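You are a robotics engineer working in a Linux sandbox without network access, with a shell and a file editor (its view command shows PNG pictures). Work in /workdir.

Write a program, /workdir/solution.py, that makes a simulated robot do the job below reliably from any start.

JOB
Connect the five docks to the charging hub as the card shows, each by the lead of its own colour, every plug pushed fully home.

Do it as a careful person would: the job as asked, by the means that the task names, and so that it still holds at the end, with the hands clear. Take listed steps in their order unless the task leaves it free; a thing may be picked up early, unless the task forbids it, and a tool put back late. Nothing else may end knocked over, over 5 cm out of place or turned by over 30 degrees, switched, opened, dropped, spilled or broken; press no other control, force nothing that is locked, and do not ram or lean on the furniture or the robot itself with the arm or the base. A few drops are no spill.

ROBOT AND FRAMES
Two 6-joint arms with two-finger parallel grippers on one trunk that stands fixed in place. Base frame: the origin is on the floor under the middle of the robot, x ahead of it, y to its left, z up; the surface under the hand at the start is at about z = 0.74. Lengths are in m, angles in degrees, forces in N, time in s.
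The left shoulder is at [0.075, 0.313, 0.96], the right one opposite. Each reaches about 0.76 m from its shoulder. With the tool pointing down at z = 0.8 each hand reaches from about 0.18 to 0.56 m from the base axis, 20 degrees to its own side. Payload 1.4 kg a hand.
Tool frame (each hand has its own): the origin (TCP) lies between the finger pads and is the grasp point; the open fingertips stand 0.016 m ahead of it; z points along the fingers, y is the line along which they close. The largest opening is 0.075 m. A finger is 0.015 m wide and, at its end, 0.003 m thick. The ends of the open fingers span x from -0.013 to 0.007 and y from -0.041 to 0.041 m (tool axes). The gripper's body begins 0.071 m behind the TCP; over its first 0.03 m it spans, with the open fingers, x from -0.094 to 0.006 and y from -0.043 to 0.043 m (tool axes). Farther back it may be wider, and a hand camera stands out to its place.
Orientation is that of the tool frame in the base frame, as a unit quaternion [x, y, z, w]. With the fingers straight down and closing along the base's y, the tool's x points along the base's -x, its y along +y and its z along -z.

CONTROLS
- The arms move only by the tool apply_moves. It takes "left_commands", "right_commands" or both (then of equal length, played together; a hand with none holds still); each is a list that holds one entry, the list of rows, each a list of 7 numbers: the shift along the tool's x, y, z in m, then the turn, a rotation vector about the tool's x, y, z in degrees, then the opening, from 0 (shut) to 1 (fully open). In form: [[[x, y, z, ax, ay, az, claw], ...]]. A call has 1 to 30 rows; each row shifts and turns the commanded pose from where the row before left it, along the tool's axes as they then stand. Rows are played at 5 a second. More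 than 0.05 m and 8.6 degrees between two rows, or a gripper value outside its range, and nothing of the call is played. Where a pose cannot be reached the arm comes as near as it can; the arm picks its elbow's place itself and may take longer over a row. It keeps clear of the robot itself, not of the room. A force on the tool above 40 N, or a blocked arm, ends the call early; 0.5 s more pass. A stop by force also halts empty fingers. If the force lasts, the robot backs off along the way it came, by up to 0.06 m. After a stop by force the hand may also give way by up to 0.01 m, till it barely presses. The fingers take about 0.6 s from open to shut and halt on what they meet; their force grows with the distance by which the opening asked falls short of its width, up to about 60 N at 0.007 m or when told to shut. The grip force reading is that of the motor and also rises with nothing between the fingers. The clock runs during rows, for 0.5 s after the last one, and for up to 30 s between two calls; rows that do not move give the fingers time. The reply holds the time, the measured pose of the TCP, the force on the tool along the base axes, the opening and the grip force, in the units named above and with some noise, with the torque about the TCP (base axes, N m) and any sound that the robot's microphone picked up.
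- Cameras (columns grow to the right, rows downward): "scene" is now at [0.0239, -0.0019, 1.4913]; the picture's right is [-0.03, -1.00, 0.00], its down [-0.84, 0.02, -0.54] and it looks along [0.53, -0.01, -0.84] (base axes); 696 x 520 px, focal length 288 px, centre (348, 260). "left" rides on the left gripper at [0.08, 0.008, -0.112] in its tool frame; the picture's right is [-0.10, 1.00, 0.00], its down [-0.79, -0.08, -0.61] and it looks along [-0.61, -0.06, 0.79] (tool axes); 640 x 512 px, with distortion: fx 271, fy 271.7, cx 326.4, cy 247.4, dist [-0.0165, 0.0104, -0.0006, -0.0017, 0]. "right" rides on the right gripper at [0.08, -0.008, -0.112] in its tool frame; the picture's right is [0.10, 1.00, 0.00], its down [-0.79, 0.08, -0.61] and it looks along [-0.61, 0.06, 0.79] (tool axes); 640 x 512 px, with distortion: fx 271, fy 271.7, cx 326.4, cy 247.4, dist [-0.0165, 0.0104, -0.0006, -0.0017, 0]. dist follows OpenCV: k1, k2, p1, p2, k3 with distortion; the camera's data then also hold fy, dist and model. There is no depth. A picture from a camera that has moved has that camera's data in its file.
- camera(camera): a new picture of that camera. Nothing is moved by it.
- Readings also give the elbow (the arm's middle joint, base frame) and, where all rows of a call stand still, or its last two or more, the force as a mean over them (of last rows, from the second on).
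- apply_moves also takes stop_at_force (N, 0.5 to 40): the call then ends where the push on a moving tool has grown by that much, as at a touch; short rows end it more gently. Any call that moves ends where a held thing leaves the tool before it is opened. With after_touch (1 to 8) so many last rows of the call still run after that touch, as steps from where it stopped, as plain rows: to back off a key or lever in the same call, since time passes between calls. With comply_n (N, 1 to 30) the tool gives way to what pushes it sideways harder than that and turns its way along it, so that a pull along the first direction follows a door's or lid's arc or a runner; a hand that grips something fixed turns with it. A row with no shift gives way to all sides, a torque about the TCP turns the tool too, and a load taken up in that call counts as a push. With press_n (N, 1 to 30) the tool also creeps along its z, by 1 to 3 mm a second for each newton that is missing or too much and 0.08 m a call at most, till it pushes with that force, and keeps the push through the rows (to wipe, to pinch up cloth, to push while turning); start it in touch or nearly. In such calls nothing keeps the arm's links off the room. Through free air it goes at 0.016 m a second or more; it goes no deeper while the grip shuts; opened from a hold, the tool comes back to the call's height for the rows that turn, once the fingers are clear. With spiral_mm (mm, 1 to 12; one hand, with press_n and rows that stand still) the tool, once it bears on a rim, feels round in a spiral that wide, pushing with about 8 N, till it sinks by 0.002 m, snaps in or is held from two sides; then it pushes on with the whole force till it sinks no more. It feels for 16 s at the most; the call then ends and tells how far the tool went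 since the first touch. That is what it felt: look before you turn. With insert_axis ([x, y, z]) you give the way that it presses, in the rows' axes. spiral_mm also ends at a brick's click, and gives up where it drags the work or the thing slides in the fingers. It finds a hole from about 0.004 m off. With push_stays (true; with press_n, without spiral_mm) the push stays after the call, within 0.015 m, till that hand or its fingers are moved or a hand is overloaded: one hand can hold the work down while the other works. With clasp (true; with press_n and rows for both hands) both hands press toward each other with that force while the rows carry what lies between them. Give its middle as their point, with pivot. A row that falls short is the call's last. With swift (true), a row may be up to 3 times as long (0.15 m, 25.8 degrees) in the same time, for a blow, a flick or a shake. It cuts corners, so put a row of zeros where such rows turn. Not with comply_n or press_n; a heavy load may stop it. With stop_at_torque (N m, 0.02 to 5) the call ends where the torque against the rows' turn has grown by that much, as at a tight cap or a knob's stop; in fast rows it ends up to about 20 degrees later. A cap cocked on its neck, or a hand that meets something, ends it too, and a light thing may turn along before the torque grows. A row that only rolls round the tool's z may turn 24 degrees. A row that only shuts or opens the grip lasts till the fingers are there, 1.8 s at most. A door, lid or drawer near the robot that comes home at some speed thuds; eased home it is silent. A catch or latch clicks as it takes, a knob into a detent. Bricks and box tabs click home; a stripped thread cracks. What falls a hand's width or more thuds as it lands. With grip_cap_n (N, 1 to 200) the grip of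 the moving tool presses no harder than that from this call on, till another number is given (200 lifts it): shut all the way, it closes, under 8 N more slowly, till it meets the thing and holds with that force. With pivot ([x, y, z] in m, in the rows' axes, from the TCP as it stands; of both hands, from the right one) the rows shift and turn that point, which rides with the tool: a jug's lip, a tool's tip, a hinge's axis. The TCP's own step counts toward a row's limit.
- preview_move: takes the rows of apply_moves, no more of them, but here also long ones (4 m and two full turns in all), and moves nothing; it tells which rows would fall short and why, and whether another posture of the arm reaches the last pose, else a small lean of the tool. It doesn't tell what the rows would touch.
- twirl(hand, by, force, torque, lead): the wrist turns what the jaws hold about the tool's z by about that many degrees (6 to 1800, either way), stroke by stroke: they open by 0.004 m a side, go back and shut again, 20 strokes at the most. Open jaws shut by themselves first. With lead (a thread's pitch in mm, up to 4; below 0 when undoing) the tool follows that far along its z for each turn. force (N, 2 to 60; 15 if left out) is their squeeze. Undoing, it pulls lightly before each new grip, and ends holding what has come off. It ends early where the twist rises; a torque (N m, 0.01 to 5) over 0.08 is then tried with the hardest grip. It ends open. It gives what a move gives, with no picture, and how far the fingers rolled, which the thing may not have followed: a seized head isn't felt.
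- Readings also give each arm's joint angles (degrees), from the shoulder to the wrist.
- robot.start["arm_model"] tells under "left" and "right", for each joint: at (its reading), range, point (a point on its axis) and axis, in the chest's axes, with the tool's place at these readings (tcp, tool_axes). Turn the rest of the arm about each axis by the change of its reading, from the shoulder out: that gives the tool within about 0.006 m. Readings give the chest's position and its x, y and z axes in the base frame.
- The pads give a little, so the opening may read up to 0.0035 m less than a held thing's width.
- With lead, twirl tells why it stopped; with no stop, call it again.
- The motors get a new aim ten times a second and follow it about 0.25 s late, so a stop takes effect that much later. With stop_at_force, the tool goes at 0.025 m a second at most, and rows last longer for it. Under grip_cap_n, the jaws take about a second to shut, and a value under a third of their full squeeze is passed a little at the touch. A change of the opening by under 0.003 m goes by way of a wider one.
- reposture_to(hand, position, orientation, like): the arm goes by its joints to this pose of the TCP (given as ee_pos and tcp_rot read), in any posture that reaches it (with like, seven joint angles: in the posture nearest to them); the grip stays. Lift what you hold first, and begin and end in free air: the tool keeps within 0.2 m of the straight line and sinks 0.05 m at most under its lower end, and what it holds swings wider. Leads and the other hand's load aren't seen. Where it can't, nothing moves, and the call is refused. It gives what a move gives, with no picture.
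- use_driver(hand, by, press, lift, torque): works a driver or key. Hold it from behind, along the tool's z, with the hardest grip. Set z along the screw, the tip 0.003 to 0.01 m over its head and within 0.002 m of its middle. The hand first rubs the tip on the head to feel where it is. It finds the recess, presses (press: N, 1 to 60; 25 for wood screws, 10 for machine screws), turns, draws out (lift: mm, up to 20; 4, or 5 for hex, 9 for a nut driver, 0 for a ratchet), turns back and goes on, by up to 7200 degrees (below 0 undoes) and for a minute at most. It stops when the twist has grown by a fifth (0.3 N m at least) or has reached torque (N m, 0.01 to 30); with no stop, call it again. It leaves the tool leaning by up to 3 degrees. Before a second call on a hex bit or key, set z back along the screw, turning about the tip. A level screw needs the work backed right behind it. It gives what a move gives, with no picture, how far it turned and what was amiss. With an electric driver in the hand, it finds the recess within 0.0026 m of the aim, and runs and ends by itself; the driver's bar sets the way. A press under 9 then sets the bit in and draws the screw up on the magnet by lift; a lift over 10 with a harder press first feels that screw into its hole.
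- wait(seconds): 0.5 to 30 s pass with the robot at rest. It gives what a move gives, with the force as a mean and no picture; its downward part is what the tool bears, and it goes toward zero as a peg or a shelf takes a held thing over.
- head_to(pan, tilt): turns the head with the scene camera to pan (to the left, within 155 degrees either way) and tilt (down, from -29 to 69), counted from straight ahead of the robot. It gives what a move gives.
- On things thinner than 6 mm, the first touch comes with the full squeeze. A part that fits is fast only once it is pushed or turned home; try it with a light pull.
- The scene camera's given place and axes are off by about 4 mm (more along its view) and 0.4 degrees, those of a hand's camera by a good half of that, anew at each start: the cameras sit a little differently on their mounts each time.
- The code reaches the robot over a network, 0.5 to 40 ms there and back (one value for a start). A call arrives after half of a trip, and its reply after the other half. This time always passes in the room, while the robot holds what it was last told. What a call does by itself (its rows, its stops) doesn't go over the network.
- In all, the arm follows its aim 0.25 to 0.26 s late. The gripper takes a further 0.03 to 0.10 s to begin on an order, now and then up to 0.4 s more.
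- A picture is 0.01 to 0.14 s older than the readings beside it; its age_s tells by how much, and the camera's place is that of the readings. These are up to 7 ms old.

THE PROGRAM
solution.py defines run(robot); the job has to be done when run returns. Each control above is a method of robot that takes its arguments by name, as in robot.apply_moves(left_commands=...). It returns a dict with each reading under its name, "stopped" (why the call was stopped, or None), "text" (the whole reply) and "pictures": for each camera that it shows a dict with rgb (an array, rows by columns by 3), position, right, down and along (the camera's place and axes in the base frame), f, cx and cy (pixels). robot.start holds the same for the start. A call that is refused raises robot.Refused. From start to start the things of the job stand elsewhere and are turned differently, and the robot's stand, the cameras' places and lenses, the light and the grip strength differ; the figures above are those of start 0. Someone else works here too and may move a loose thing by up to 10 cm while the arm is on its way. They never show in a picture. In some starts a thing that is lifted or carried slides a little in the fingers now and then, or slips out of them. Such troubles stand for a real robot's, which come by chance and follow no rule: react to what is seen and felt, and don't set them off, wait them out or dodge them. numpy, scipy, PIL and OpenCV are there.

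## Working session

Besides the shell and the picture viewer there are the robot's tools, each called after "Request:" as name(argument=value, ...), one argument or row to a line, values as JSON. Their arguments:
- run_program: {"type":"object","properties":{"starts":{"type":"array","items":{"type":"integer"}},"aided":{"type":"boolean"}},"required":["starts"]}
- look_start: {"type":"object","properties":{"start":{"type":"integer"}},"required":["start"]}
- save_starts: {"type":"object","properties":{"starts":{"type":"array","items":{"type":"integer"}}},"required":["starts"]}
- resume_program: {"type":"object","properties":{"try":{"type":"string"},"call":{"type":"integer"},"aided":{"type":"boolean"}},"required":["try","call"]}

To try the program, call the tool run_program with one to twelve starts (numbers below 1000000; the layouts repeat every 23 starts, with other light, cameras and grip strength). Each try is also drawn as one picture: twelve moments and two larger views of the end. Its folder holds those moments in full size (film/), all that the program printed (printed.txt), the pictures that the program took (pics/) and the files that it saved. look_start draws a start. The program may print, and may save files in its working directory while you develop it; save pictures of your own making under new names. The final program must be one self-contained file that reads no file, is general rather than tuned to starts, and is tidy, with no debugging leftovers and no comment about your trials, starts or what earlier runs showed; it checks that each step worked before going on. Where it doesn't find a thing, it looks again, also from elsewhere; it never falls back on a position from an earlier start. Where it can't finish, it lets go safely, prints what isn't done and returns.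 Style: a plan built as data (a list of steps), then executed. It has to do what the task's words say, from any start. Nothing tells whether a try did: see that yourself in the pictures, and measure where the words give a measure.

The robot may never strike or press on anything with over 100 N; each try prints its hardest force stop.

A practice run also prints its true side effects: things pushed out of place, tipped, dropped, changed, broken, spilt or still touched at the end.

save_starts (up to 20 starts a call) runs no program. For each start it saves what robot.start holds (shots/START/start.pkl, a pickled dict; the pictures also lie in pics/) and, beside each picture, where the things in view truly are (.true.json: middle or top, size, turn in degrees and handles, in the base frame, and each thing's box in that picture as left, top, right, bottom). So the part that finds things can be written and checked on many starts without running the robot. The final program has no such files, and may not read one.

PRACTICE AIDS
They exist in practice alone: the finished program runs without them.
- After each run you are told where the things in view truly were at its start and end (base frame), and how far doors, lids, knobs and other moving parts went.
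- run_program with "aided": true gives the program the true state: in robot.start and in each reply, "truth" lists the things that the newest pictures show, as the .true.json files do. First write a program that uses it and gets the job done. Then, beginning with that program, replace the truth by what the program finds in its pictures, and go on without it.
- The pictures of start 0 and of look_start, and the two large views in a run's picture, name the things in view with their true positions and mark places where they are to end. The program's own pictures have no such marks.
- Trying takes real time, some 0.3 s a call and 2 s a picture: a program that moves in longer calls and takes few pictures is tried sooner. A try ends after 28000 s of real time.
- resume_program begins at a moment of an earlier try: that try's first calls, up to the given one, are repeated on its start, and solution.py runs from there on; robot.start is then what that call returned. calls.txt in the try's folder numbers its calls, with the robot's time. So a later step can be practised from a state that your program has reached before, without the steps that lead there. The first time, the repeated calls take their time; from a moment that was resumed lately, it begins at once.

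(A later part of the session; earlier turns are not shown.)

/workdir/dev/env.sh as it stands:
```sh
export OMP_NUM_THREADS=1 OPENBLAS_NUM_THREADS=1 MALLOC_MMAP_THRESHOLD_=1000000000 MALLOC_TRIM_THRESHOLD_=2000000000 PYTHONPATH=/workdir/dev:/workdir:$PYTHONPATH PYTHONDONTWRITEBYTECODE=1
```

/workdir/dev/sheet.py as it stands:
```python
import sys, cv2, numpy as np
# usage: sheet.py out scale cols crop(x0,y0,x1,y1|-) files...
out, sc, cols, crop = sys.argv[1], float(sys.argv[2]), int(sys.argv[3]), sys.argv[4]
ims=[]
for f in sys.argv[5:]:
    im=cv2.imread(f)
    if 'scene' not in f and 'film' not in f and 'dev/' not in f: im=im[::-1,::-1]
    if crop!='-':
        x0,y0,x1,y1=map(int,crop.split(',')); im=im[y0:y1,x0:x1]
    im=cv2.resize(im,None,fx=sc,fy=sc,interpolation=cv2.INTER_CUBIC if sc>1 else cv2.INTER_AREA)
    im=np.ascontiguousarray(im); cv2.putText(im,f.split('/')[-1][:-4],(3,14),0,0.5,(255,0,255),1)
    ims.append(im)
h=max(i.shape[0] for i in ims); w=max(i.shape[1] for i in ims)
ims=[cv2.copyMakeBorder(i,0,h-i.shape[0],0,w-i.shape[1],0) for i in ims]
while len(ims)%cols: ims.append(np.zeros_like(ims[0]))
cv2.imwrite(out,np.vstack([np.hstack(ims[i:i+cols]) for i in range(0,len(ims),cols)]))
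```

Request:
run_program(
  starts=[46,47,48,50,53,54,58,60,63,64,66,68],
)

```text
start 46: the program ran to its end; ended at 32 s after 22 calls; force stops 0; side effects: none; picture: runs/009_start46/film.png
truly, at the start (base frame, m): blue charging lead middle [0.569, 0.474, 0.742]; blue hub plug middle [0.534, 0.368, 0.746], turned -176.0 degrees; red charging lead middle [0.706, 0.411, 0.742]; red dock plug middle [0.768, 0.32, 0.746], turned -168.0 degrees; yellow charging lead middle [0.383, 0.367, 0.742]; yellow hub plug middle [0.337, 0.265, 0.746], turned 178.0 degrees; yellow dock plug middle [0.421, 0.261, 0.746], turned 178.0 degrees; green charging lead middle [0.426, -0.399, 0.742]; green hub plug middle [0.343, -0.323, 0.746], turned 25.0 degrees; green dock plug middle [0.419, -0.287, 0.746], turned 25.0 degrees; orange charging lead middle [0.597, -0.426, 0.742]; orange hub plug middle [0.536, -0.332, 0.746], turned 11.0 degrees; orange dock plug middle [0.618, -0.316, 0.746], turned 11.0 degrees; cordless pepper mill middle [0.559, 0.202, 0.862], turned -90.0 degrees; cordless salt mill middle [0.559, 0.282, 0.862], turned -90.0 degrees; cordless milk whisk middle [0.559, 0.122, 0.872], turned -90.0 degrees
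truly, at the end (base frame, m): blue charging lead middle [0.569, 0.474, 0.742]; blue hub plug middle [0.534, 0.368, 0.746], turned -176.0 degrees; blue dock plug middle [0.618, 0.374, 0.746], turned -176.0 degrees; red charging lead middle [0.706, 0.411, 0.742]; red hub plug middle [0.686, 0.301, 0.746], turned -168.0 degrees; red dock plug middle [0.768, 0.32, 0.746], turned -168.0 degrees; yellow charging lead middle [0.383, 0.367, 0.742]; yellow hub plug middle [0.337, 0.265, 0.746], turned 178.0 degrees; yellow dock plug middle [0.421, 0.261, 0.746], turned 178.0 degrees; green charging lead middle [0.426, -0.399, 0.742]; green hub plug middle [0.343, -0.323, 0.746], turned 25.0 degrees; green dock plug middle [0.419, -0.287, 0.746], turned 25.0 degrees; orange charging lead middle [0.597, -0.426, 0.742]; orange hub plug middle [0.536, -0.332, 0.746], turned 11.0 degrees; orange dock plug middle [0.618, -0.316, 0.746], turned 11.0 degrees; cordless salt mill middle [0.559, 0.282, 0.862], turned -90.0 degrees

start 47: the program ran to its end; ended at 29 s after 22 calls; force stops 0; side effects: none; picture: runs/009_start47/film.png
truly, at the start (base frame, m): blue charging lead middle [0.413, 0.331, 0.743]; blue hub plug middle [0.363, 0.23, 0.746], turned 175.0 degrees; blue dock plug middle [0.447, 0.224, 0.746], turned 175.0 degrees; red charging lead middle [0.635, 0.433, 0.742]; red hub plug middle [0.62, 0.322, 0.746], turned -166.0 degrees; red dock plug middle [0.701, 0.344, 0.746], turned -166.0 degrees; yellow charging lead middle [0.366, 0.325, 0.742]; yellow hub plug middle [0.319, 0.222, 0.746], turned 178.0 degrees; yellow dock plug middle [0.403, 0.224, 0.746], turned 171.0 degrees; green charging lead middle [0.444, -0.52, 0.742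]; green hub plug middle [0.396, -0.418, 0.746], turned 3.0 degrees; green dock plug middle [0.48, -0.413, 0.746], turned 3.0 degrees; orange charging lead middle [0.607, -0.445, 0.742]; orange hub plug middle [0.632, -0.336, 0.746], turned -35.0 degrees; orange dock plug middle [0.7, -0.385, 0.746], turned -35.0 degrees; cordless wine opener middle [0.559, -0.292, 0.875], turned -90.0 degrees
truly, at the end (base frame, m): blue charging lead middle [0.413, 0.331, 0.743]; blue hub plug middle [0.363, 0.23, 0.746], turned 175.0 degrees; blue dock plug middle [0.447, 0.224, 0.746], turned 175.0 degrees; red charging lead middle [0.635, 0.433, 0.742]; red hub plug middle [0.62, 0.322, 0.746], turned -166.0 degrees; red dock plug middle [0.701, 0.344, 0.746], turned -166.0 degrees; yellow charging lead middle [0.366, 0.325, 0.742]; yellow hub plug middle [0.319, 0.222, 0.746], turned 178.0 degrees; yellow dock plug middle [0.403, 0.224, 0.746], turned 171.0 degrees; green charging lead middle [0.444, -0.52, 0.742]; green hub plug middle [0.396, -0.418, 0.746], turned 3.0 degrees; green dock plug middle [0.48, -0.413, 0.746], turned 3.0 degrees; orange charging lead middle [0.607, -0.445, 0.742]; orange hub plug middle [0.632, -0.336, 0.746], turned -35.0 degrees; orange dock plug middle [0.7, -0.385, 0.746], turned -35.0 degrees; cordless wine opener middle [0.559, -0.292, 0.875], turned -90.0 degrees

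start 48: the program ran to its end; ended at 32 s after 22 calls; force stops 0; side effects: none; picture: runs/009_start48/film.png
truly, at the start (base frame, m): blue charging lead middle [0.551, 0.352, 0.742]; blue hub plug middle [0.506, 0.249, 0.746], turned 178.0 degrees; blue dock plug middle [0.59, 0.248, 0.746], turned 178.0 degrees; red charging lead middle [0.754, 0.26, 0.742]; red hub plug middle [0.704, 0.159, 0.746], turned 176.0 degrees; yellow charging lead middle [0.415, 0.387, 0.742]; yellow hub plug middle [0.385, 0.279, 0.746], turned -174.0 degrees; yellow dock plug middle [0.468, 0.289, 0.746], turned -174.0 degrees; green charging lead middle [0.461, -0.502, 0.742]; green hub plug middle [0.385, -0.419, 0.746], turned 20.0 degrees; green dock plug middle [0.464, -0.39, 0.746], turned 20.0 degrees; orange charging lead middle [0.662, -0.578, 0.742]; orange hub plug middle [0.583, -0.498, 0.746], turned 23.0 degrees; cordless flashlight middle [0.609, -0.262, 0.854], turned -90.0 degrees; cordless wine opener middle [0.609, -0.342, 0.875], turned -90.0 degrees; cordless milk whisk middle [0.609, 0.022, 0.872], turned -90.0 degrees
truly, at the end (base frame, m): blue charging lead middle [0.551, 0.352, 0.742]; blue hub plug middle [0.506, 0.249, 0.746], turned 178.0 degrees; blue dock plug middle [0.59, 0.248, 0.746], turned 178.0 degrees; red charging lead middle [0.754, 0.26, 0.742]; red hub plug middle [0.704, 0.159, 0.746], turned 176.0 degrees; red dock plug middle [0.788, 0.155, 0.746], turned 176.0 degrees; yellow charging lead middle [0.415, 0.387, 0.742]; yellow hub plug middle [0.385, 0.279, 0.746], turned -174.0 degrees; yellow dock plug middle [0.468, 0.289, 0.746], turned -174.0 degrees; green charging lead middle [0.461, -0.502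, 0.742]; green hub plug middle [0.385, -0.419, 0.746], turned 20.0 degrees; green dock plug middle [0.464, -0.39, 0.746], turned 20.0 degrees; orange charging lead middle [0.662, -0.578, 0.742]; orange hub plug middle [0.583, -0.498, 0.746], turned 23.0 degrees; orange dock plug middle [0.661, -0.467, 0.746], turned 23.0 degrees; cordless wine opener middle [0.609, -0.342, 0.875], turned -90.0 degrees

start 50: the program ran to its end; ended at 32 s after 22 calls; force stops 0; side effects: none; picture: runs/009_start50/film.png
truly, at the start (base frame, m): blue charging lead middle [0.401, 0.316, 0.746]; blue hub plug middle [0.333, 0.194, 0.746], turned -158.0 degrees; blue dock plug middle [0.41, 0.227, 0.746], turned -158.0 degrees; red charging lead middle [0.72, 0.4, 0.742]; red hub plug middle [0.695, 0.291, 0.746], turned -171.0 degrees; red dock plug middle [0.778, 0.306, 0.746], turned -171.0 degrees; yellow charging lead middle [0.392, 0.361, 0.742]; yellow hub plug middle [0.367, 0.252, 0.746], turned -171.0 degrees; yellow dock plug middle [0.45, 0.265, 0.746], turned -171.0 degrees; green charging lead middle [0.421, -0.483, 0.742]; green hub plug middle [0.361, -0.388, 0.746], turned 10.0 degrees; green dock plug middle [0.444, -0.373, 0.746], turned 10.0 degrees; orange charging lead middle [0.579, -0.509, 0.742]; orange hub plug middle [0.549, -0.401, 0.746], turned -6.0 degrees; orange dock plug middle [0.633, -0.411, 0.746], turned -6.0 degrees; cordless flashlight middle [0.559, -0.212, 0.854], turned -90.0 degrees
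truly, at the end (base frame, m): blue charging lead middle [0.401, 0.316, 0.746]; blue hub plug middle [0.333, 0.194, 0.746], turned -158.0 degrees; blue dock plug middle [0.41, 0.227, 0.746], turned -158.0 degrees; red charging lead middle [0.72, 0.4, 0.742]; red hub plug middle [0.695, 0.291, 0.746], turned -171.0 degrees; red dock plug middle [0.778, 0.306, 0.746], turned -171.0 degrees; yellow charging lead middle [0.392, 0.361, 0.742]; yellow hub plug middle [0.367, 0.252, 0.746], turned -171.0 degrees; yellow dock plug middle [0.45, 0.265, 0.746], turned -171.0 degrees; green charging lead middle [0.421, -0.483, 0.742]; green hub plug middle [0.361, -0.388, 0.746], turned 10.0 degrees; green dock plug middle [0.444, -0.373, 0.746], turned 10.0 degrees; orange charging lead middle [0.579, -0.509, 0.742]; orange hub plug middle [0.549, -0.401, 0.746], turned -6.0 degrees; orange dock plug middle [0.633, -0.411, 0.746], turned -6.0 degrees; cordless wine opener middle [0.559, -0.292, 0.875], turned -90.0 degrees

start 53: the program ran to its end; ended at 33 s after 22 calls; force stops 0; side effects: none; picture: runs/009_start53/film.png
truly, at the start (base frame, m): blue charging lead middle [0.429, 0.458, 0.742]; blue hub plug middle [0.447, 0.347, 0.746], turned -149.0 degrees; blue dock plug middle [0.518, 0.391, 0.746], turned -149.0 degrees; red charging lead middle [0.616, 0.41, 0.742]; red hub plug middle [0.56, 0.313, 0.746], turned 172.0 degrees; yellow charging lead middle [0.327, 0.327, 0.742]; yellow hub plug middle [0.313, 0.215, 0.746], turned -165.0 degrees; yellow dock plug middle [0.394, 0.237, 0.746], turned -165.0 degrees; green charging lead middle [0.412, -0.435, 0.743]; green hub plug middle [0.343, -0.315, 0.746], turned 24.0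 degrees; green dock plug middle [0.42, -0.281, 0.746], turned 24.0 degrees; orange charging lead middle [0.511, -0.494, 0.742]; orange hub plug middle [0.461, -0.393, 0.746], turned 4.0 degrees; orange dock plug middle [0.545, -0.388, 0.746], turned 5.0 degrees; cordless pepper mill middle [0.559, 0.152, 0.862], turned -90.0 degrees; cordless salt mill middle [0.559, 0.232, 0.862], turned -90.0 degrees
truly, at the end (base frame, m): blue charging lead middle [0.429, 0.458, 0.742]; blue hub plug middle [0.447, 0.347, 0.746], turned -149.0 degrees; blue dock plug middle [0.518, 0.391, 0.746], turned -149.0 degrees; red charging lead middle [0.616, 0.41, 0.742]; red hub plug middle [0.56, 0.313, 0.746], turned 172.0 degrees; red dock plug middle [0.643, 0.303, 0.746], turned 172.0 degrees; yellow charging lead middle [0.327, 0.327, 0.742]; yellow hub plug middle [0.313, 0.215, 0.746], turned -165.0 degrees; yellow dock plug middle [0.394, 0.237, 0.746], turned -165.0 degrees; green charging lead middle [0.412, -0.435, 0.743]; green hub plug middle [0.343, -0.315, 0.746], turned 24.0 degrees; green dock plug middle [0.42, -0.281, 0.746], turned 24.0 degrees; orange charging lead middle [0.511, -0.494, 0.742]; orange hub plug middle [0.461, -0.393, 0.746], turned 4.0 degrees; orange dock plug middle [0.545, -0.388, 0.746], turned 5.0 degrees; cordless wine opener middle [0.559, -0.292, 0.875], turned -90.0 degrees

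start 54: the program ran to its end; ended at 31 s after 22 calls; force stops 0; side effects: none; picture: runs/009_start54/film.png
truly, at the start (base frame, m): blue charging lead middle [0.353, 0.318, 0.742]; blue hub plug middle [0.334, 0.207, 0.746], turned -168.0 degrees; blue dock plug middle [0.415, 0.226, 0.746], turned -168.0 degrees; red charging lead middle [0.675, 0.437, 0.742]; red hub plug middle [0.647, 0.328, 0.746], turned -172.0 degrees; red dock plug middle [0.73, 0.341, 0.746], turned -172.0 degrees; yellow charging lead middle [0.426, 0.414, 0.743]; yellow hub plug middle [0.385, 0.309, 0.746], turned -180.0 degrees; yellow dock plug middle [0.469, 0.31, 0.746], turned -179.0 degrees; green charging lead middle [0.361, -0.44, 0.742]; green hub plug middle [0.353, -0.328, 0.746], turned -18.0 degrees; green dock plug middle [0.433, -0.353, 0.746], turned -18.0 degrees; orange charging lead middle [0.684, -0.364, 0.742]; orange hub plug middle [0.673, -0.252, 0.746], turned -16.0 degrees; orange dock plug middle [0.753, -0.277, 0.746], turned -16.0 degrees; cordless flashlight middle [0.559, -0.212, 0.854], turned -90.0 degrees
truly, at the end (base frame, m): blue charging lead middle [0.353, 0.318, 0.742]; blue hub plug middle [0.334, 0.207, 0.746], turned -168.0 degrees; blue dock plug middle [0.415, 0.226, 0.746], turned -168.0 degrees; red charging lead middle [0.675, 0.437, 0.742]; red hub plug middle [0.647, 0.328, 0.746], turned -172.0 degrees; red dock plug middle [0.73, 0.341, 0.746], turned -172.0 degrees; yellow charging lead middle [0.426, 0.414, 0.743]; yellow hub plug middle [0.385, 0.309, 0.746], turned -180.0 degrees; yellow dock plug middle [0.469, 0.31, 0.746], turned -179.0 degrees; green charging lead middle [0.361,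 -0.44, 0.742]; green hub plug middle [0.353, -0.328, 0.746], turned -18.0 degrees; green dock plug middle [0.433, -0.353, 0.746], turned -18.0 degrees; orange charging lead middle [0.684, -0.364, 0.742]; orange dock plug middle [0.753, -0.277, 0.746], turned -16.0 degrees; cordless wine opener middle [0.559, -0.292, 0.875], turned -90.0 degrees; cordless salt mill middle [0.559, 0.232, 0.862], turned -90.0 degrees

start 58: the program ran to its end; ended at 31 s after 22 calls; force stops 0; side effects: none; picture: runs/009_start58/film.png
truly, at the start (base frame, m): blue charging lead middle [0.505, 0.371, 0.743]; blue hub plug middle [0.454, 0.272, 0.746], turned 174.0 degrees; blue dock plug middle [0.538, 0.265, 0.746], turned 176.0 degrees; red charging lead middle [0.552, 0.376, 0.742]; red hub plug middle [0.5, 0.277, 0.746], turned 174.0 degrees; red dock plug middle [0.583, 0.27, 0.746], turned 174.0 degrees; yellow charging lead middle [0.361, 0.286, 0.742]; yellow hub plug middle [0.345, 0.175, 0.746], turned -166.0 degrees; yellow dock plug middle [0.427, 0.195, 0.746], turned -166.0 degrees; green charging lead middle [0.377, -0.509, 0.742]; green hub plug middle [0.372, -0.397, 0.746], turned -20.0 degrees; green dock plug middle [0.451, -0.425, 0.746], turned -20.0 degrees; orange charging lead middle [0.587, -0.533, 0.742]; orange hub plug middle [0.553, -0.426, 0.746], turned -4.0 degrees; orange dock plug middle [0.636, -0.433, 0.746], turned -4.0 degrees; cordless flashlight middle [0.559, -0.262, 0.854], turned -90.0 degrees
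truly, at the end (base frame, m): blue charging lead middle [0.505, 0.371, 0.743]; blue hub plug middle [0.454, 0.272, 0.746], turned 174.0 degrees; blue dock plug middle [0.538, 0.265, 0.746], turned 176.0 degrees; red charging lead middle [0.552, 0.376, 0.742]; red hub plug middle [0.5, 0.277, 0.746], turned 174.0 degrees; red dock plug middle [0.583, 0.27, 0.746], turned 174.0 degrees; yellow charging lead middle [0.361, 0.286, 0.742]; yellow hub plug middle [0.345, 0.175, 0.746], turned -166.0 degrees; yellow dock plug middle [0.427, 0.195, 0.746], turned -166.0 degrees; green charging lead middle [0.377, -0.509, 0.742]; green hub plug middle [0.372, -0.397, 0.746], turned -20.0 degrees; green dock plug middle [0.451, -0.425, 0.746], turned -20.0 degrees; orange charging lead middle [0.587, -0.533, 0.742]; orange hub plug middle [0.553, -0.426, 0.746], turned -4.0 degrees; orange dock plug middle [0.636, -0.433, 0.746], turned -4.0 degrees; cordless wine opener middle [0.559, -0.342, 0.875], turned -90.0 degrees

start 60: the program ran to its end; ended at 33 s after 22 calls; force stops 0; side effects: none; picture: runs/009_start60/film.png
truly, at the start (base frame, m): blue charging lead middle [0.41, 0.295, 0.745]; blue hub plug middle [0.321, 0.194, 0.746], turned -174.0 degrees; blue dock plug middle [0.404, 0.204, 0.746], turned -174.0 degrees; red charging lead middle [0.689, 0.395, 0.742]; red hub plug middle [0.644, 0.292, 0.746], turned 178.0 degrees; red dock plug middle [0.728, 0.291, 0.746], turned 178.0 degrees; yellow charging lead middle [0.331, 0.364, 0.742]; yellow hub plug middle [0.338, 0.253, 0.746], turned -155.0 degrees; yellow dock plug middle [0.414, 0.288, 0.746], turned -155.0 degrees; green charging lead middle [0.348, -0.44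, 0.742]; green hub plug middle [0.323, -0.331, 0.746], turned -9.0 degrees; green dock plug middle [0.406, -0.344, 0.746], turned -9.0 degrees; orange charging lead middle [0.633, -0.478, 0.742]; orange hub plug middle [0.606, -0.369, 0.746], turned -8.0 degrees; orange dock plug middle [0.689, -0.382, 0.746], turned -8.0 degrees; cordless flashlight middle [0.559, -0.212, 0.854], turned -90.0 degrees
truly, at the end (base frame, m): blue charging lead middle [0.41, 0.295, 0.745]; blue hub plug middle [0.321, 0.194, 0.746], turned -174.0 degrees; blue dock plug middle [0.404, 0.204, 0.746], turned -174.0 degrees; red charging lead middle [0.689, 0.395, 0.742]; red hub plug middle [0.644, 0.292, 0.746], turned 178.0 degrees; red dock plug middle [0.728, 0.291, 0.746], turned 178.0 degrees; yellow charging lead middle [0.331, 0.364, 0.742]; yellow hub plug middle [0.338, 0.253, 0.746], turned -155.0 degrees; yellow dock plug middle [0.414, 0.288, 0.746], turned -155.0 degrees; green charging lead middle [0.348, -0.44, 0.742]; green hub plug middle [0.323, -0.331, 0.746], turned -9.0 degrees; green dock plug middle [0.406, -0.344, 0.746], turned -9.0 degrees; orange charging lead middle [0.633, -0.478, 0.742]; orange hub plug middle [0.606, -0.369, 0.746], turned -8.0 degrees; orange dock plug middle [0.689, -0.382, 0.746], turned -8.0 degrees; cordless wine opener middle [0.559, -0.292, 0.875], turned -90.0 degrees

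start 63: the program ran to its end; ended at 31 s after 22 calls; force stops 0; side effects: none; picture: runs/009_start63/film.png
truly, at the start (base frame, m): blue charging lead middle [0.415, 0.256, 0.743]; blue hub plug middle [0.324, 0.169, 0.746], turned 174.0 degrees; blue dock plug middle [0.407, 0.162, 0.746], turned 174.0 degrees; red charging lead middle [0.675, 0.321, 0.742]; red hub plug middle [0.587, 0.251, 0.746], turned 150.0 degrees; yellow charging lead middle [0.374, 0.364, 0.742]; yellow hub plug middle [0.312, 0.271, 0.746], turned 169.0 degrees; yellow dock plug middle [0.395, 0.254, 0.746], turned 169.0 degrees; green charging lead middle [0.444, -0.578, 0.742]; green hub plug middle [0.409, -0.471, 0.746], turned -3.0 degrees; green dock plug middle [0.492, -0.476, 0.746], turned -3.0 degrees; orange charging lead middle [0.56, -0.531, 0.743]; orange hub plug middle [0.513, -0.418, 0.746], turned -13.0 degrees; orange dock plug middle [0.594, -0.438, 0.746], turned -13.0 degrees; cordless wine opener middle [0.559, -0.342, 0.875], turned -90.0 degrees; cordless flashlight middle [0.559, -0.262, 0.854], turned -90.0 degrees
truly, at the end (base frame, m): blue charging lead middle [0.415, 0.256, 0.743]; blue hub plug middle [0.324, 0.169, 0.746], turned 174.0 degrees; blue dock plug middle [0.407, 0.162, 0.746], turned 174.0 degrees; red charging lead middle [0.675, 0.321, 0.742]; red hub plug middle [0.587, 0.251, 0.746], turned 150.0 degrees; red dock plug middle [0.661, 0.211, 0.746], turned 150.0 degrees; yellow charging lead middle [0.374, 0.364, 0.742]; yellow hub plug middle [0.312, 0.271, 0.746], turned 169.0 degrees; yellow dock plug middle [0.395, 0.254, 0.746], turned 169.0 degrees; green charging lead middle [0.444, -0.578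, 0.742]; green hub plug middle [0.409, -0.471, 0.746], turned -3.0 degrees; green dock plug middle [0.492, -0.476, 0.746], turned -3.0 degrees; orange charging lead middle [0.56, -0.531, 0.743]; orange hub plug middle [0.513, -0.418, 0.746], turned -13.0 degrees; orange dock plug middle [0.594, -0.438, 0.746], turned -13.0 degrees; cordless wine opener middle [0.559, -0.342, 0.875], turned -90.0 degrees

start 64: the program ran to its end; ended at 33 s after 22 calls; force stops 0; side effects: none; picture: runs/009_start64/film.png
truly, at the start (base frame, m): blue charging lead middle [0.502, 0.327, 0.742]; blue hub plug middle [0.447, 0.229, 0.746], turned 172.0 degrees; blue dock plug middle [0.53, 0.219, 0.746], turned 172.0 degrees; red charging lead middle [0.654, 0.33, 0.742]; red hub plug middle [0.615, 0.225, 0.746], turned -179.0 degrees; red dock plug middle [0.699, 0.229, 0.746], turned -179.0 degrees; yellow charging lead middle [0.406, 0.172, 0.743]; yellow hub plug middle [0.366, 0.091, 0.746], turned 149.0 degrees; yellow dock plug middle [0.438, 0.047, 0.746], turned 149.0 degrees; green charging lead middle [0.421, -0.561, 0.742]; green hub plug middle [0.4, -0.45, 0.746], turned -11.0 degrees; green dock plug middle [0.482, -0.467, 0.746], turned -11.0 degrees; orange charging lead middle [0.612, -0.618, 0.742]; orange hub plug middle [0.544, -0.528, 0.746], turned 15.0 degrees; orange dock plug middle [0.626, -0.507, 0.746], turned 15.0 degrees; cordless wine opener middle [0.559, -0.392, 0.875], turned -90.0 degrees
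truly, at the end (base frame, m): blue charging lead middle [0.502, 0.327, 0.742]; blue hub plug middle [0.447, 0.229, 0.746], turned 172.0 degrees; blue dock plug middle [0.53, 0.219, 0.746], turned 172.0 degrees; red charging lead middle [0.654, 0.33, 0.742]; red hub plug middle [0.615, 0.225, 0.746], turned -179.0 degrees; red dock plug middle [0.699, 0.229, 0.746], turned -179.0 degrees; yellow charging lead middle [0.406, 0.172, 0.743]; yellow hub plug middle [0.366, 0.091, 0.746], turned 149.0 degrees; yellow dock plug middle [0.438, 0.047, 0.746], turned 149.0 degrees; green charging lead middle [0.421, -0.561, 0.742]; green hub plug middle [0.4, -0.45, 0.746], turned -11.0 degrees; green dock plug middle [0.482, -0.467, 0.746], turned -11.0 degrees; orange charging lead middle [0.612, -0.618, 0.742]; orange hub plug middle [0.544, -0.528, 0.746], turned 15.0 degrees; orange dock plug middle [0.626, -0.507, 0.746], turned 15.0 degrees; cordless wine opener middle [0.559, -0.392, 0.875], turned -90.0 degrees

start 66: the program ran to its end; ended at 33 s after 22 calls; force stops 0; side effects: none; picture: runs/009_start66/film.png
truly, at the start (base frame, m): blue charging lead middle [0.471, 0.548, 0.742]; blue hub plug middle [0.434, 0.442, 0.746], turned -177.0 degrees; blue dock plug middle [0.518, 0.447, 0.746], turned -177.0 degrees; red charging lead middle [0.616, 0.55, 0.742]; red hub plug middle [0.567, 0.449, 0.746], turned 176.0 degrees; yellow charging lead middle [0.371, 0.438, 0.742]; yellow hub plug middle [0.331, 0.336, 0.746], turned 177.0 degrees; yellow dock plug middle [0.415, 0.332, 0.746], turned 177.0 degrees; green charging lead middle [0.316, -0.353, 0.742]; green hub plug middle [0.327, -0.241, 0.746], turned -28.0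 degrees; green dock plug middle [0.401, -0.28, 0.746], turned -28.0 degrees; orange charging lead middle [0.715, -0.259, 0.742]; orange hub plug middle [0.643, -0.173, 0.746], turned 18.0 degrees; cordless flashlight middle [0.559, -0.112, 0.854], turned -90.0 degrees; cordless pepper mill middle [0.559, 0.252, 0.862], turned -90.0 degrees; cordless wine opener middle [0.559, -0.192, 0.875], turned -90.0 degrees
truly, at the end (base frame, m): blue charging lead middle [0.471, 0.548, 0.742]; blue hub plug middle [0.434, 0.442, 0.746], turned -177.0 degrees; blue dock plug middle [0.518, 0.447, 0.746], turned -177.0 degrees; red charging lead middle [0.616, 0.55, 0.742]; red hub plug middle [0.567, 0.449, 0.746], turned 176.0 degrees; red dock plug middle [0.651, 0.445, 0.746], turned 176.0 degrees; yellow charging lead middle [0.371, 0.438, 0.742]; yellow hub plug middle [0.331, 0.336, 0.746], turned 177.0 degrees; yellow dock plug middle [0.415, 0.332, 0.746], turned 177.0 degrees; green charging lead middle [0.316, -0.353, 0.742]; green hub plug middle [0.327, -0.241, 0.746], turned -28.0 degrees; green dock plug middle [0.401, -0.28, 0.746], turned -28.0 degrees; orange charging lead middle [0.715, -0.259, 0.742]; orange hub plug middle [0.643, -0.173, 0.746], turned 18.0 degrees; cordless salt mill middle [0.559, 0.332, 0.862], turned -90.0 degrees; cordless pepper mill middle [0.559, 0.252, 0.862], turned -90.0 degrees

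start 68: the program ran to its end; ended at 33 s after 22 calls; force stops 0; side effects: none; picture: runs/009_start68/film.png
truly, at the start (base frame, m): blue charging lead middle [0.488, 0.536, 0.742]; blue hub plug middle [0.431, 0.439, 0.746], turned 171.0 degrees; blue dock plug middle [0.514, 0.428, 0.746], turned 171.0 degrees; red charging lead middle [0.716, 0.413, 0.742]; red hub plug middle [0.687, 0.304, 0.746], turned -173.0 degrees; red dock plug middle [0.77, 0.316, 0.746], turned -173.0 degrees; yellow charging lead middle [0.365, 0.387, 0.742]; yellow hub plug middle [0.316, 0.293, 0.746], turned 167.0 degrees; yellow dock plug middle [0.397, 0.274, 0.746], turned 167.0 degrees; green charging lead middle [0.421, -0.295, 0.743]; green hub plug middle [0.337, -0.174, 0.746], turned 14.0 degrees; green dock plug middle [0.419, -0.153, 0.746], turned 14.0 degrees; orange charging lead middle [0.491, -0.382, 0.742]; orange hub plug middle [0.461, -0.274, 0.746], turned -6.0 degrees; orange dock plug middle [0.545, -0.285, 0.746], turned -6.0 degrees; cordless flashlight middle [0.559, -0.112, 0.854], turned -90.0 degrees
truly, at the end (base frame, m): blue charging lead middle [0.488, 0.536, 0.742]; blue hub plug middle [0.431, 0.439, 0.746], turned 171.0 degrees; blue dock plug middle [0.514, 0.428, 0.746], turned 171.0 degrees; red charging lead middle [0.716, 0.413, 0.742]; red hub plug middle [0.687, 0.304, 0.746], turned -173.0 degrees; red dock plug middle [0.77, 0.316, 0.746], turned -173.0 degrees; yellow charging lead middle [0.365, 0.387, 0.742]; yellow hub plug middle [0.316, 0.293, 0.746], turned 167.0 degrees; yellow dock plug middle [0.397, 0.274, 0.746], turned 167.0 degrees; green charging lead middle [0.421, -0.295, 0.743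]; green hub plug middle [0.337, -0.174, 0.746], turned 14.0 degrees; green dock plug middle [0.419, -0.153, 0.746], turned 14.0 degrees; orange charging lead middle [0.491, -0.382, 0.742]; orange hub plug middle [0.461, -0.274, 0.746], turned -6.0 degrees; orange dock plug middle [0.545, -0.285, 0.746], turned -6.0 degrees; cordless salt mill middle [0.559, 0.332, 0.862], turned -90.0 degrees
```

```bash
cd /workdir; . dev/env.sh; for s in 46 47 48 50 53 54 58 60 63 64 66 68; do echo $s $(grep -E "fix|mount|!!" runs/009_start$s/log.txt | sed -E 's/.*fix (left|right) ([0-9]+).*chi (.*)/\2(\3)/; s/.*mount \[.*/M/; s/.*mount None/NOMOUNT/'); done; ls runs/009_start46/pics/*.png | xargs -n1 basename | tr '\n' ' '; P=runs/009_start48/pics; python dev/sheet.py dev/v.png 0.8 2 - $(ls $P/*_left.png | tail -2) $(ls $P/*_right.png | tail -2)
```

```text
46 M 126(9.0) 110(9.6) 68(8.2) M 138(17.0) 81(5.5) 57(5.0)
47 M 163(2.9) 108(1.7) 70(2.6) M 130(3.3) 88(5.7) 62(1.2)
48 M 169(5.5) 102(7.8) 66(6.4) M 148(6.3) 85(0.3) 57(2.2)
50 M 152(6.2) 110(8.7) 14(4.2) M 150(8.6) 87(4.6) 64(2.2)
53 M 149(19.2) 92(5.2) 67(1.5) M 156(3.1) 85(6.8) 57(0.9)
54 M 138(5.5) 101(3.8) 69(5.9) M 154(13.1) 94(8.3) 57(2.9)
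58 M 158(2.7) 99(1.7) 68(4.0) M 145(7.7) 84(5.3) 62(2.9)
60 M 142(8.3) 103(2.1) 68(2.4) M 120(3.1) 84(7.2) 60(3.5)
63 M 161(6.6) 99(3.8) 61(4.5) M 131(4.7) 87(12.6) 62(2.6)
64 M 150(5.2) 98(3.6) 58(9.5) M 121(17.8) 66(1.4) 49(1.2)
66 M 154(3.4) 104(1.0) 70(2.4) M 144(17.4) 85(1.4) 58(2.5)
68 M 182(4.0) 108(5.8) 67(2.4) M 133(1.7) 82(2.1) 57(2.9)
000_left.png 000_right.png 000_scene.png 005_scene.png 007_left.png 008_left.png 011_left.png 013_left.png 018_right.png 019_right.png 022_right.png 024_right.png 
```

View /workdir/dev/v.png

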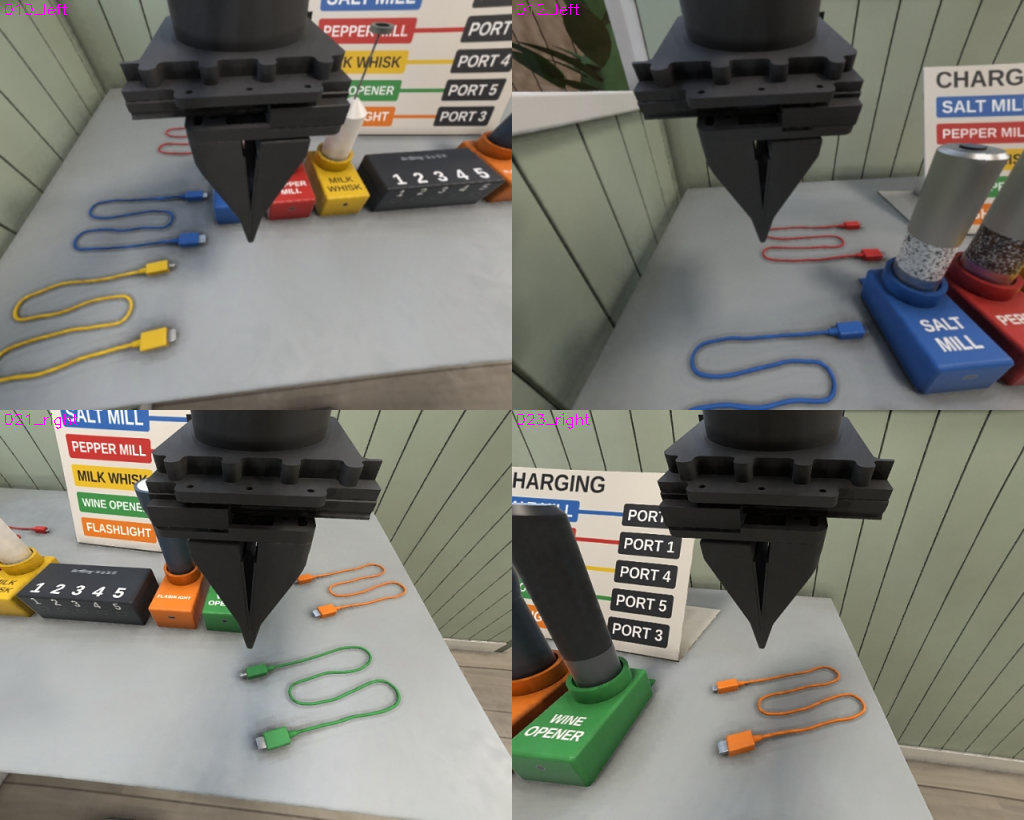

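```bash
cd /workdir; ls; ls src dev runs; wc -l src/*.py dev/*.py; cat src/a_geom.py
```

```text
__pycache__
dev
old
pics
runs
shots
solution.py
src
start0
dev:
base.py
env.sh
exp1.py
exp2.py
exp3.py
exp4.py
fake.py
fit1.py
fit2.py
fit3.py
fit4.py
front.npy
kin.py
lib.py
m0.png
m1.png
m2.png
m3.png
mont.py
poses.pkl
sheet.py
t1.py
t2.py
t3.py
t4.py
t5.py
t6.py
t7.py
t8.py
u1.py
u2.py
u3.py
u4.py
u5.py
u6.py
u7.py
v.png
v006.pkl
vis.py
wrap.py

runs:
003_start10
004_start10
005_start10
005_start21
005_start8
006_start10
007_start10
007_start33
008_start10
009_start46
009_start47
009_start48
009_start50
009_start53
009_start54
009_start58
009_start60
009_start63
009_start64
009_start66
009_start68

src:
a_geom.py
b_view.py
c_arm.py
  219 src/a_geom.py
  285 src/b_view.py
  290 src/c_arm.py
   44 dev/base.py
   55 dev/exp1.py
   41 dev/exp2.py
  102 dev/exp3.py
   28 dev/exp4.py
   25 dev/fake.py
   90 dev/fit1.py
   40 dev/fit2.py
   28 dev/fit3.py
   32 dev/fit4.py
   35 dev/kin.py
   34 dev/lib.py
   12 dev/mont.py
   16 dev/sheet.py
   24 dev/t1.py
   19 dev/t2.py
   15 dev/t3.py
   21 dev/t4.py
   29 dev/t5.py
   22 dev/t6.py
   16 dev/t7.py
   24 dev/t8.py
   15 dev/u1.py
    9 dev/u2.py
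   15 dev/u3.py
   42 dev/u4.py
   13 dev/u5.py
   17 dev/u6.py
   13 dev/u7.py
   85 dev/vis.py
   40 dev/wrap.py
 1795 total
import numpy as np
import cv2
from scipy.spatial.transform import Rotation

TABLE_Z = 0.74
UP = np.array([0.0, 0.0, 1.0])

# Hue, its half-width and the saturation of each colour.
COLOURS = {"blue": (216, 18, 0.66), "red": (0, 12, 0.68), "yellow": (45, 11, 0.74),
           "orange": (23, 9, 0.76), "green": (125, 28, 0.47)}

# The charging station in its own frame: the origin is at the foot of the hub's front face,
# x leads into the sockets, y to the left.
DOCK_Y = {"blue": 0.302, "red": 0.222, "yellow": 0.142, "orange": -0.142, "green": -0.222}
PORT_Y = {1: 0.064, 2: 0.032, 3: 0.0, 4: -0.032, 5: -0.064}
DOCK_SIZE = np.array([0.109, 0.0653, 0.0454])
HUB_SIZE = np.array([0.08, 0.18, 0.056])
DOCK_ROUNDING = 0.0032
SOCKET_Z = 0.0293
DIGIT_Z = 0.0453
DOCK_SOCKET = {"blue": "flat", "red": "flat", "yellow": "round", "orange": "flat", "green": "round"}
TABLE = (np.array([-0.2, -0.55]), np.array([0.5, 0.635]))
WALL_Y = 0.69

# Length, width and height of the plugs' bodies, and how far their metal tongues stand out.
PLUG_SIZE = {"hub": np.array([0.0274, 0.0176, 0.0116]), "dock": np.array([0.0274, 0.0136, 0.0116])}
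PLUG_ROUNDING = 0.0015
TONGUE = {"wide": 0.0095, "flat": 0.0065, "round": 0.0105}

# Strokes (mm) of the printed digits and of the sockets' rims.
DIGITS = {
    1: [[(-4.3, 3.4), (-0.3, 5.8), (0, 5.8), (0, -5.2)], [(-4.3, -5.4), (3.5, -5.4)]],
    2: [[(-4.1, 3), (-3.1, 5), (-0.4, 5.8), (2.2, 5), (3.1, 2.8), (1.9, 0.7), (-3.1, -3), (-4.3, -5.5), (3.6, -5.5)]],
    3: [[(-4.3, 3.5), (-3, 5.3), (-0.5, 5.8), (2, 5.2), (3, 3.2), (1.7, 1), (-1.1, 0.3), (2, -0.3), (3.4, -2.7),
         (2.2, -5), (-0.5, -5.7), (-3.1, -5), (-4.5, -3.2)]],
    4: [[(2.1, -5.5), (2.1, 5.7), (1.2, 5.7), (-4.4, -3), (4.6, -3)]],
    5: [[(3.1, 5.7), (-3.4, 5.7), (-3.9, 0.2), (-2.2, 1.2), (0.1, 1.5), (2.5, 0.5), (3.5, -2), (2.5, -4.7),
         (-0.2, -5.7), (-2.9, -5), (-4.2, -3.3)]],
}
RIMS = {
    "wide": [[(-7, -3.2), (7, -3.2), (7, 3.2), (-7, 3.2), (-7, -3.2)]],
    "flat": [[(-5.2, -2.3), (5.2, -2.3), (5.2, 2.3), (-5.2, 2.3), (-5.2, -2.3)]],
    "round": [[(3.8 * np.cos(a), 3.8 * np.sin(a)) for a in np.linspace(0, 2 * np.pi, 33)]],
}

JOINTS = [0, 1, 3, 4, 5, 6]


# ---------------------------------------------------------------- geometry

def unit(v):
    return v / (np.linalg.norm(v, axis=-1, keepdims=True) + 1e-12)


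def apply(matrix, vectors):
    vectors = np.asarray(vectors, float)
    return vectors @ matrix.T if matrix.ndim == 2 else (matrix @ vectors[..., None])[..., 0]


def rot(vector):
    """The matrix of a rotation vector, or of many."""
    vector = np.asarray(vector, float)
    return Rotation.from_rotvec(vector.reshape(-1, 3)).as_matrix().reshape(vector.shape + (3,))


def about(axis, angle):
    return rot(np.multiply.outer(angle, np.eye(3)[axis]))


def rotvec(matrix):
    return Rotation.from_matrix(matrix.reshape(-1, 3, 3)).as_rotvec().reshape(matrix.shape[:-1])


def wrap(angle):
    return (angle + np.pi) % (2 * np.pi) - np.pi


def combinations(*choices):
    """One flat array for each argument, together running through all combinations."""
    return [grid.ravel() for grid in np.meshgrid(*choices, indexing="ij")]


def vectors(x, y, z):
    return np.stack(np.broadcast_arrays(x, y, z), -1).astype(float)


class Pose:
    """A place p and axes R (as columns), or many of them."""

    def __init__(self, p=(0, 0, 0), R=None):
        self.p = np.array(p, float)
        self.R = np.eye(3) if R is None else R

    def __mul__(self, other):
        return Pose(self(other.p), self.R @ other.R)

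    def __call__(self, points):
        return apply(self.R, points) + self.p

    def __getitem__(self, index):
        return Pose(self.p[index], self.R[index])

    def inv(self):
        back = np.swapaxes(self.R, -1, -2)
        return Pose(-apply(back, self.p), back)

    def local(self, points):
        return apply(np.swapaxes(self.R, -1, -2), np.asarray(points) - self.p)

    def shifted(self, step):
        return Pose(self.p + step, self.R)

    def moved(self, twist):
        """Shifted by twist[:3] and turned about its own origin by twist[3:], along the outer axes."""
        return Pose(self.p + twist[..., :3], rot(twist[..., 3:]) @ self.R)

    def twist_to(self, other):
        turn = rotvec(other.R @ np.swapaxes(self.R, -1, -2))
        return np.concatenate(np.broadcast_arrays(other.p - self.p, turn), -1)

    @property
    def yaw(self):
        return np.arctan2(self.R[..., 1, 0], self.R[..., 0, 0])


def hand_axes(heading, tilt):
    """Tool axes with the fingers down, leaning by tilt so that they point toward the heading."""
    return about(2, heading) @ about(1, -tilt) @ np.diag([-1.0, 1.0, -1.0])


def behind_box(eye, points, low, high):
    """Which points does the axis-parallel box hide from the eye?"""
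    d = points - eye
    d = np.where(np.abs(d) < 1e-9, 1e-9, d)
    t1, t2 = (low - eye) / d, (high - eye) / d
    enter, leave = np.minimum(t1, t2).max(-1), np.maximum(t1, t2).min(-1)
    return (enter < leave) & (enter < 1) & (leave > 0)


def box_outline(size, rounding, eye, spacing):
    """Points, outward normals and tangents along the outline of a rounded box, in its own frame."""
    half = np.asarray(size) / 2 - rounding
    points, normals, tangents = [], [], []
    for a in range(3):
        b, c = (a + 1) % 3, (a + 2) % 3
        for sb, sc in ((-1, -1), (-1, 1), (1, -1), (1, 1)):
            mid, normal = np.zeros(3), np.zeros(3)
            mid[b], mid[c] = sb * half[b], sc * half[c]
            normal[b], normal[c] = mid[c] - eye[c], eye[b] - mid[b]
            normal = unit(normal) * np.sign(normal[b] * sb + normal[c] * sc)
            if normal[b] * sb < 0 or normal[c] * sc < 0:
                continue
            n = max(2, int(2 * half[a] / spacing))
            along = ((np.arange(n) + 0.5) / n * 2 - 1) * half[a]
            points.append(mid + rounding * normal + along[:, None] * np.eye(3)[a])
            normals.append(np.tile(normal, (n, 1)))
            tangents.append(np.tile(np.eye(3)[a], (n, 1)))
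    if not points:
        return np.zeros((3, 0, 3))
    return np.vstack(points), np.vstack(normals), np.vstack(tangents)


def robust_fit(residuals, x, prior, noise, rounds=4):
    """Minimise outlier-proof pixel residuals plus x' prior x. Returns x and what the data tell of it."""
    info = np.zeros((len(x), len(x)))
    for _ in range(rounds):
        r = residuals(x)
        jac = np.array([(residuals(x + 1e-6 * e) - r) / 1e-6 for e in np.eye(len(x))]).T
        weight = 1 / (1 + (r / noise) ** 2) / (2 * noise) ** 2
        info = jac.T @ (jac * weight[:, None])
        x = x - np.linalg.solve(info + prior, jac.T @ (weight * r) + prior @ x)
    return x, info


class Chain:
    """Kinematics of one arm in the robot's base frame, for one set of joint angles or many."""

    SCALE = np.array([1, 1, 1, 0.2, 0.2, 0.2])

    def __init__(self, model, chest):
        self.at = np.radians(model["at"])[JOINTS]
        self.limits = np.radians(model["range"])[JOINTS]
        self.limits[2, 0] = np.radians(20)
        self.points = chest(np.array(model["point"])[JOINTS])
        self.axes = unit(np.array(model["axis"])[JOINTS] @ chest.R.T)
        self.tool = chest * Pose(model["tcp"], Rotation.from_matrix(np.array(model["tool_axes"]).T).as_matrix())

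    def forward(self, q):
        """The tool's pose, its Jacobian and the places of the joints."""
        turns = rot((q - self.at)[..., None] * self.axes)
        link, points, axes = Pose(), [], []
        for i, (point, axis) in enumerate(zip(self.points, self.axes)):
            turn = turns[..., i, :, :]
            link = link * Pose(point - apply(turn, point), turn)
            points.append(link(point))
            axes.append(apply(link.R, axis))
        tool, points, axes = link * self.tool, np.stack(points, -2), np.stack(axes, -2)
        jac = np.concatenate([np.cross(axes, tool.p[..., None, :] - points), axes], -1)
        return tool, np.swapaxes(jac, -1, -2), points

    def inverse(self, goal, q, rounds=25):
        """Joint angles for the goal, found from q, and how far they miss it."""
        for _ in range(rounds):
            tool, jac, _ = self.forward(q)
            miss, jac = tool.twist_to(goal) * self.SCALE, jac * self.SCALE[:, None]
            free = np.ones(jac.shape[:-2] + (6,))
            for _ in range(2):
                back = np.swapaxes(jac, -1, -2) * free[..., None]
                step = np.linalg.solve(back @ np.swapaxes(back, -1, -2) + 1e-4 * np.eye(6), back @ miss[..., None])[..., 0]
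                free = ~((q <= self.limits[:, 0]) & (step < 0) | (q >= self.limits[:, 1]) & (step > 0))
            step *= np.minimum(1, 0.4 / (np.abs(step).max(-1, keepdims=True) + 1e-12))
            q, before = np.clip(q + step, *self.limits.T), q
            if np.abs(q - before).max() < 2e-5:
                break
        return q, np.linalg.norm(miss, axis=-1)

    def margin(self, q):
        """How far the joints are from their limits."""
        return np.minimum(q - self.limits[:, 0], self.limits[:, 1] - q).min(-1)
```

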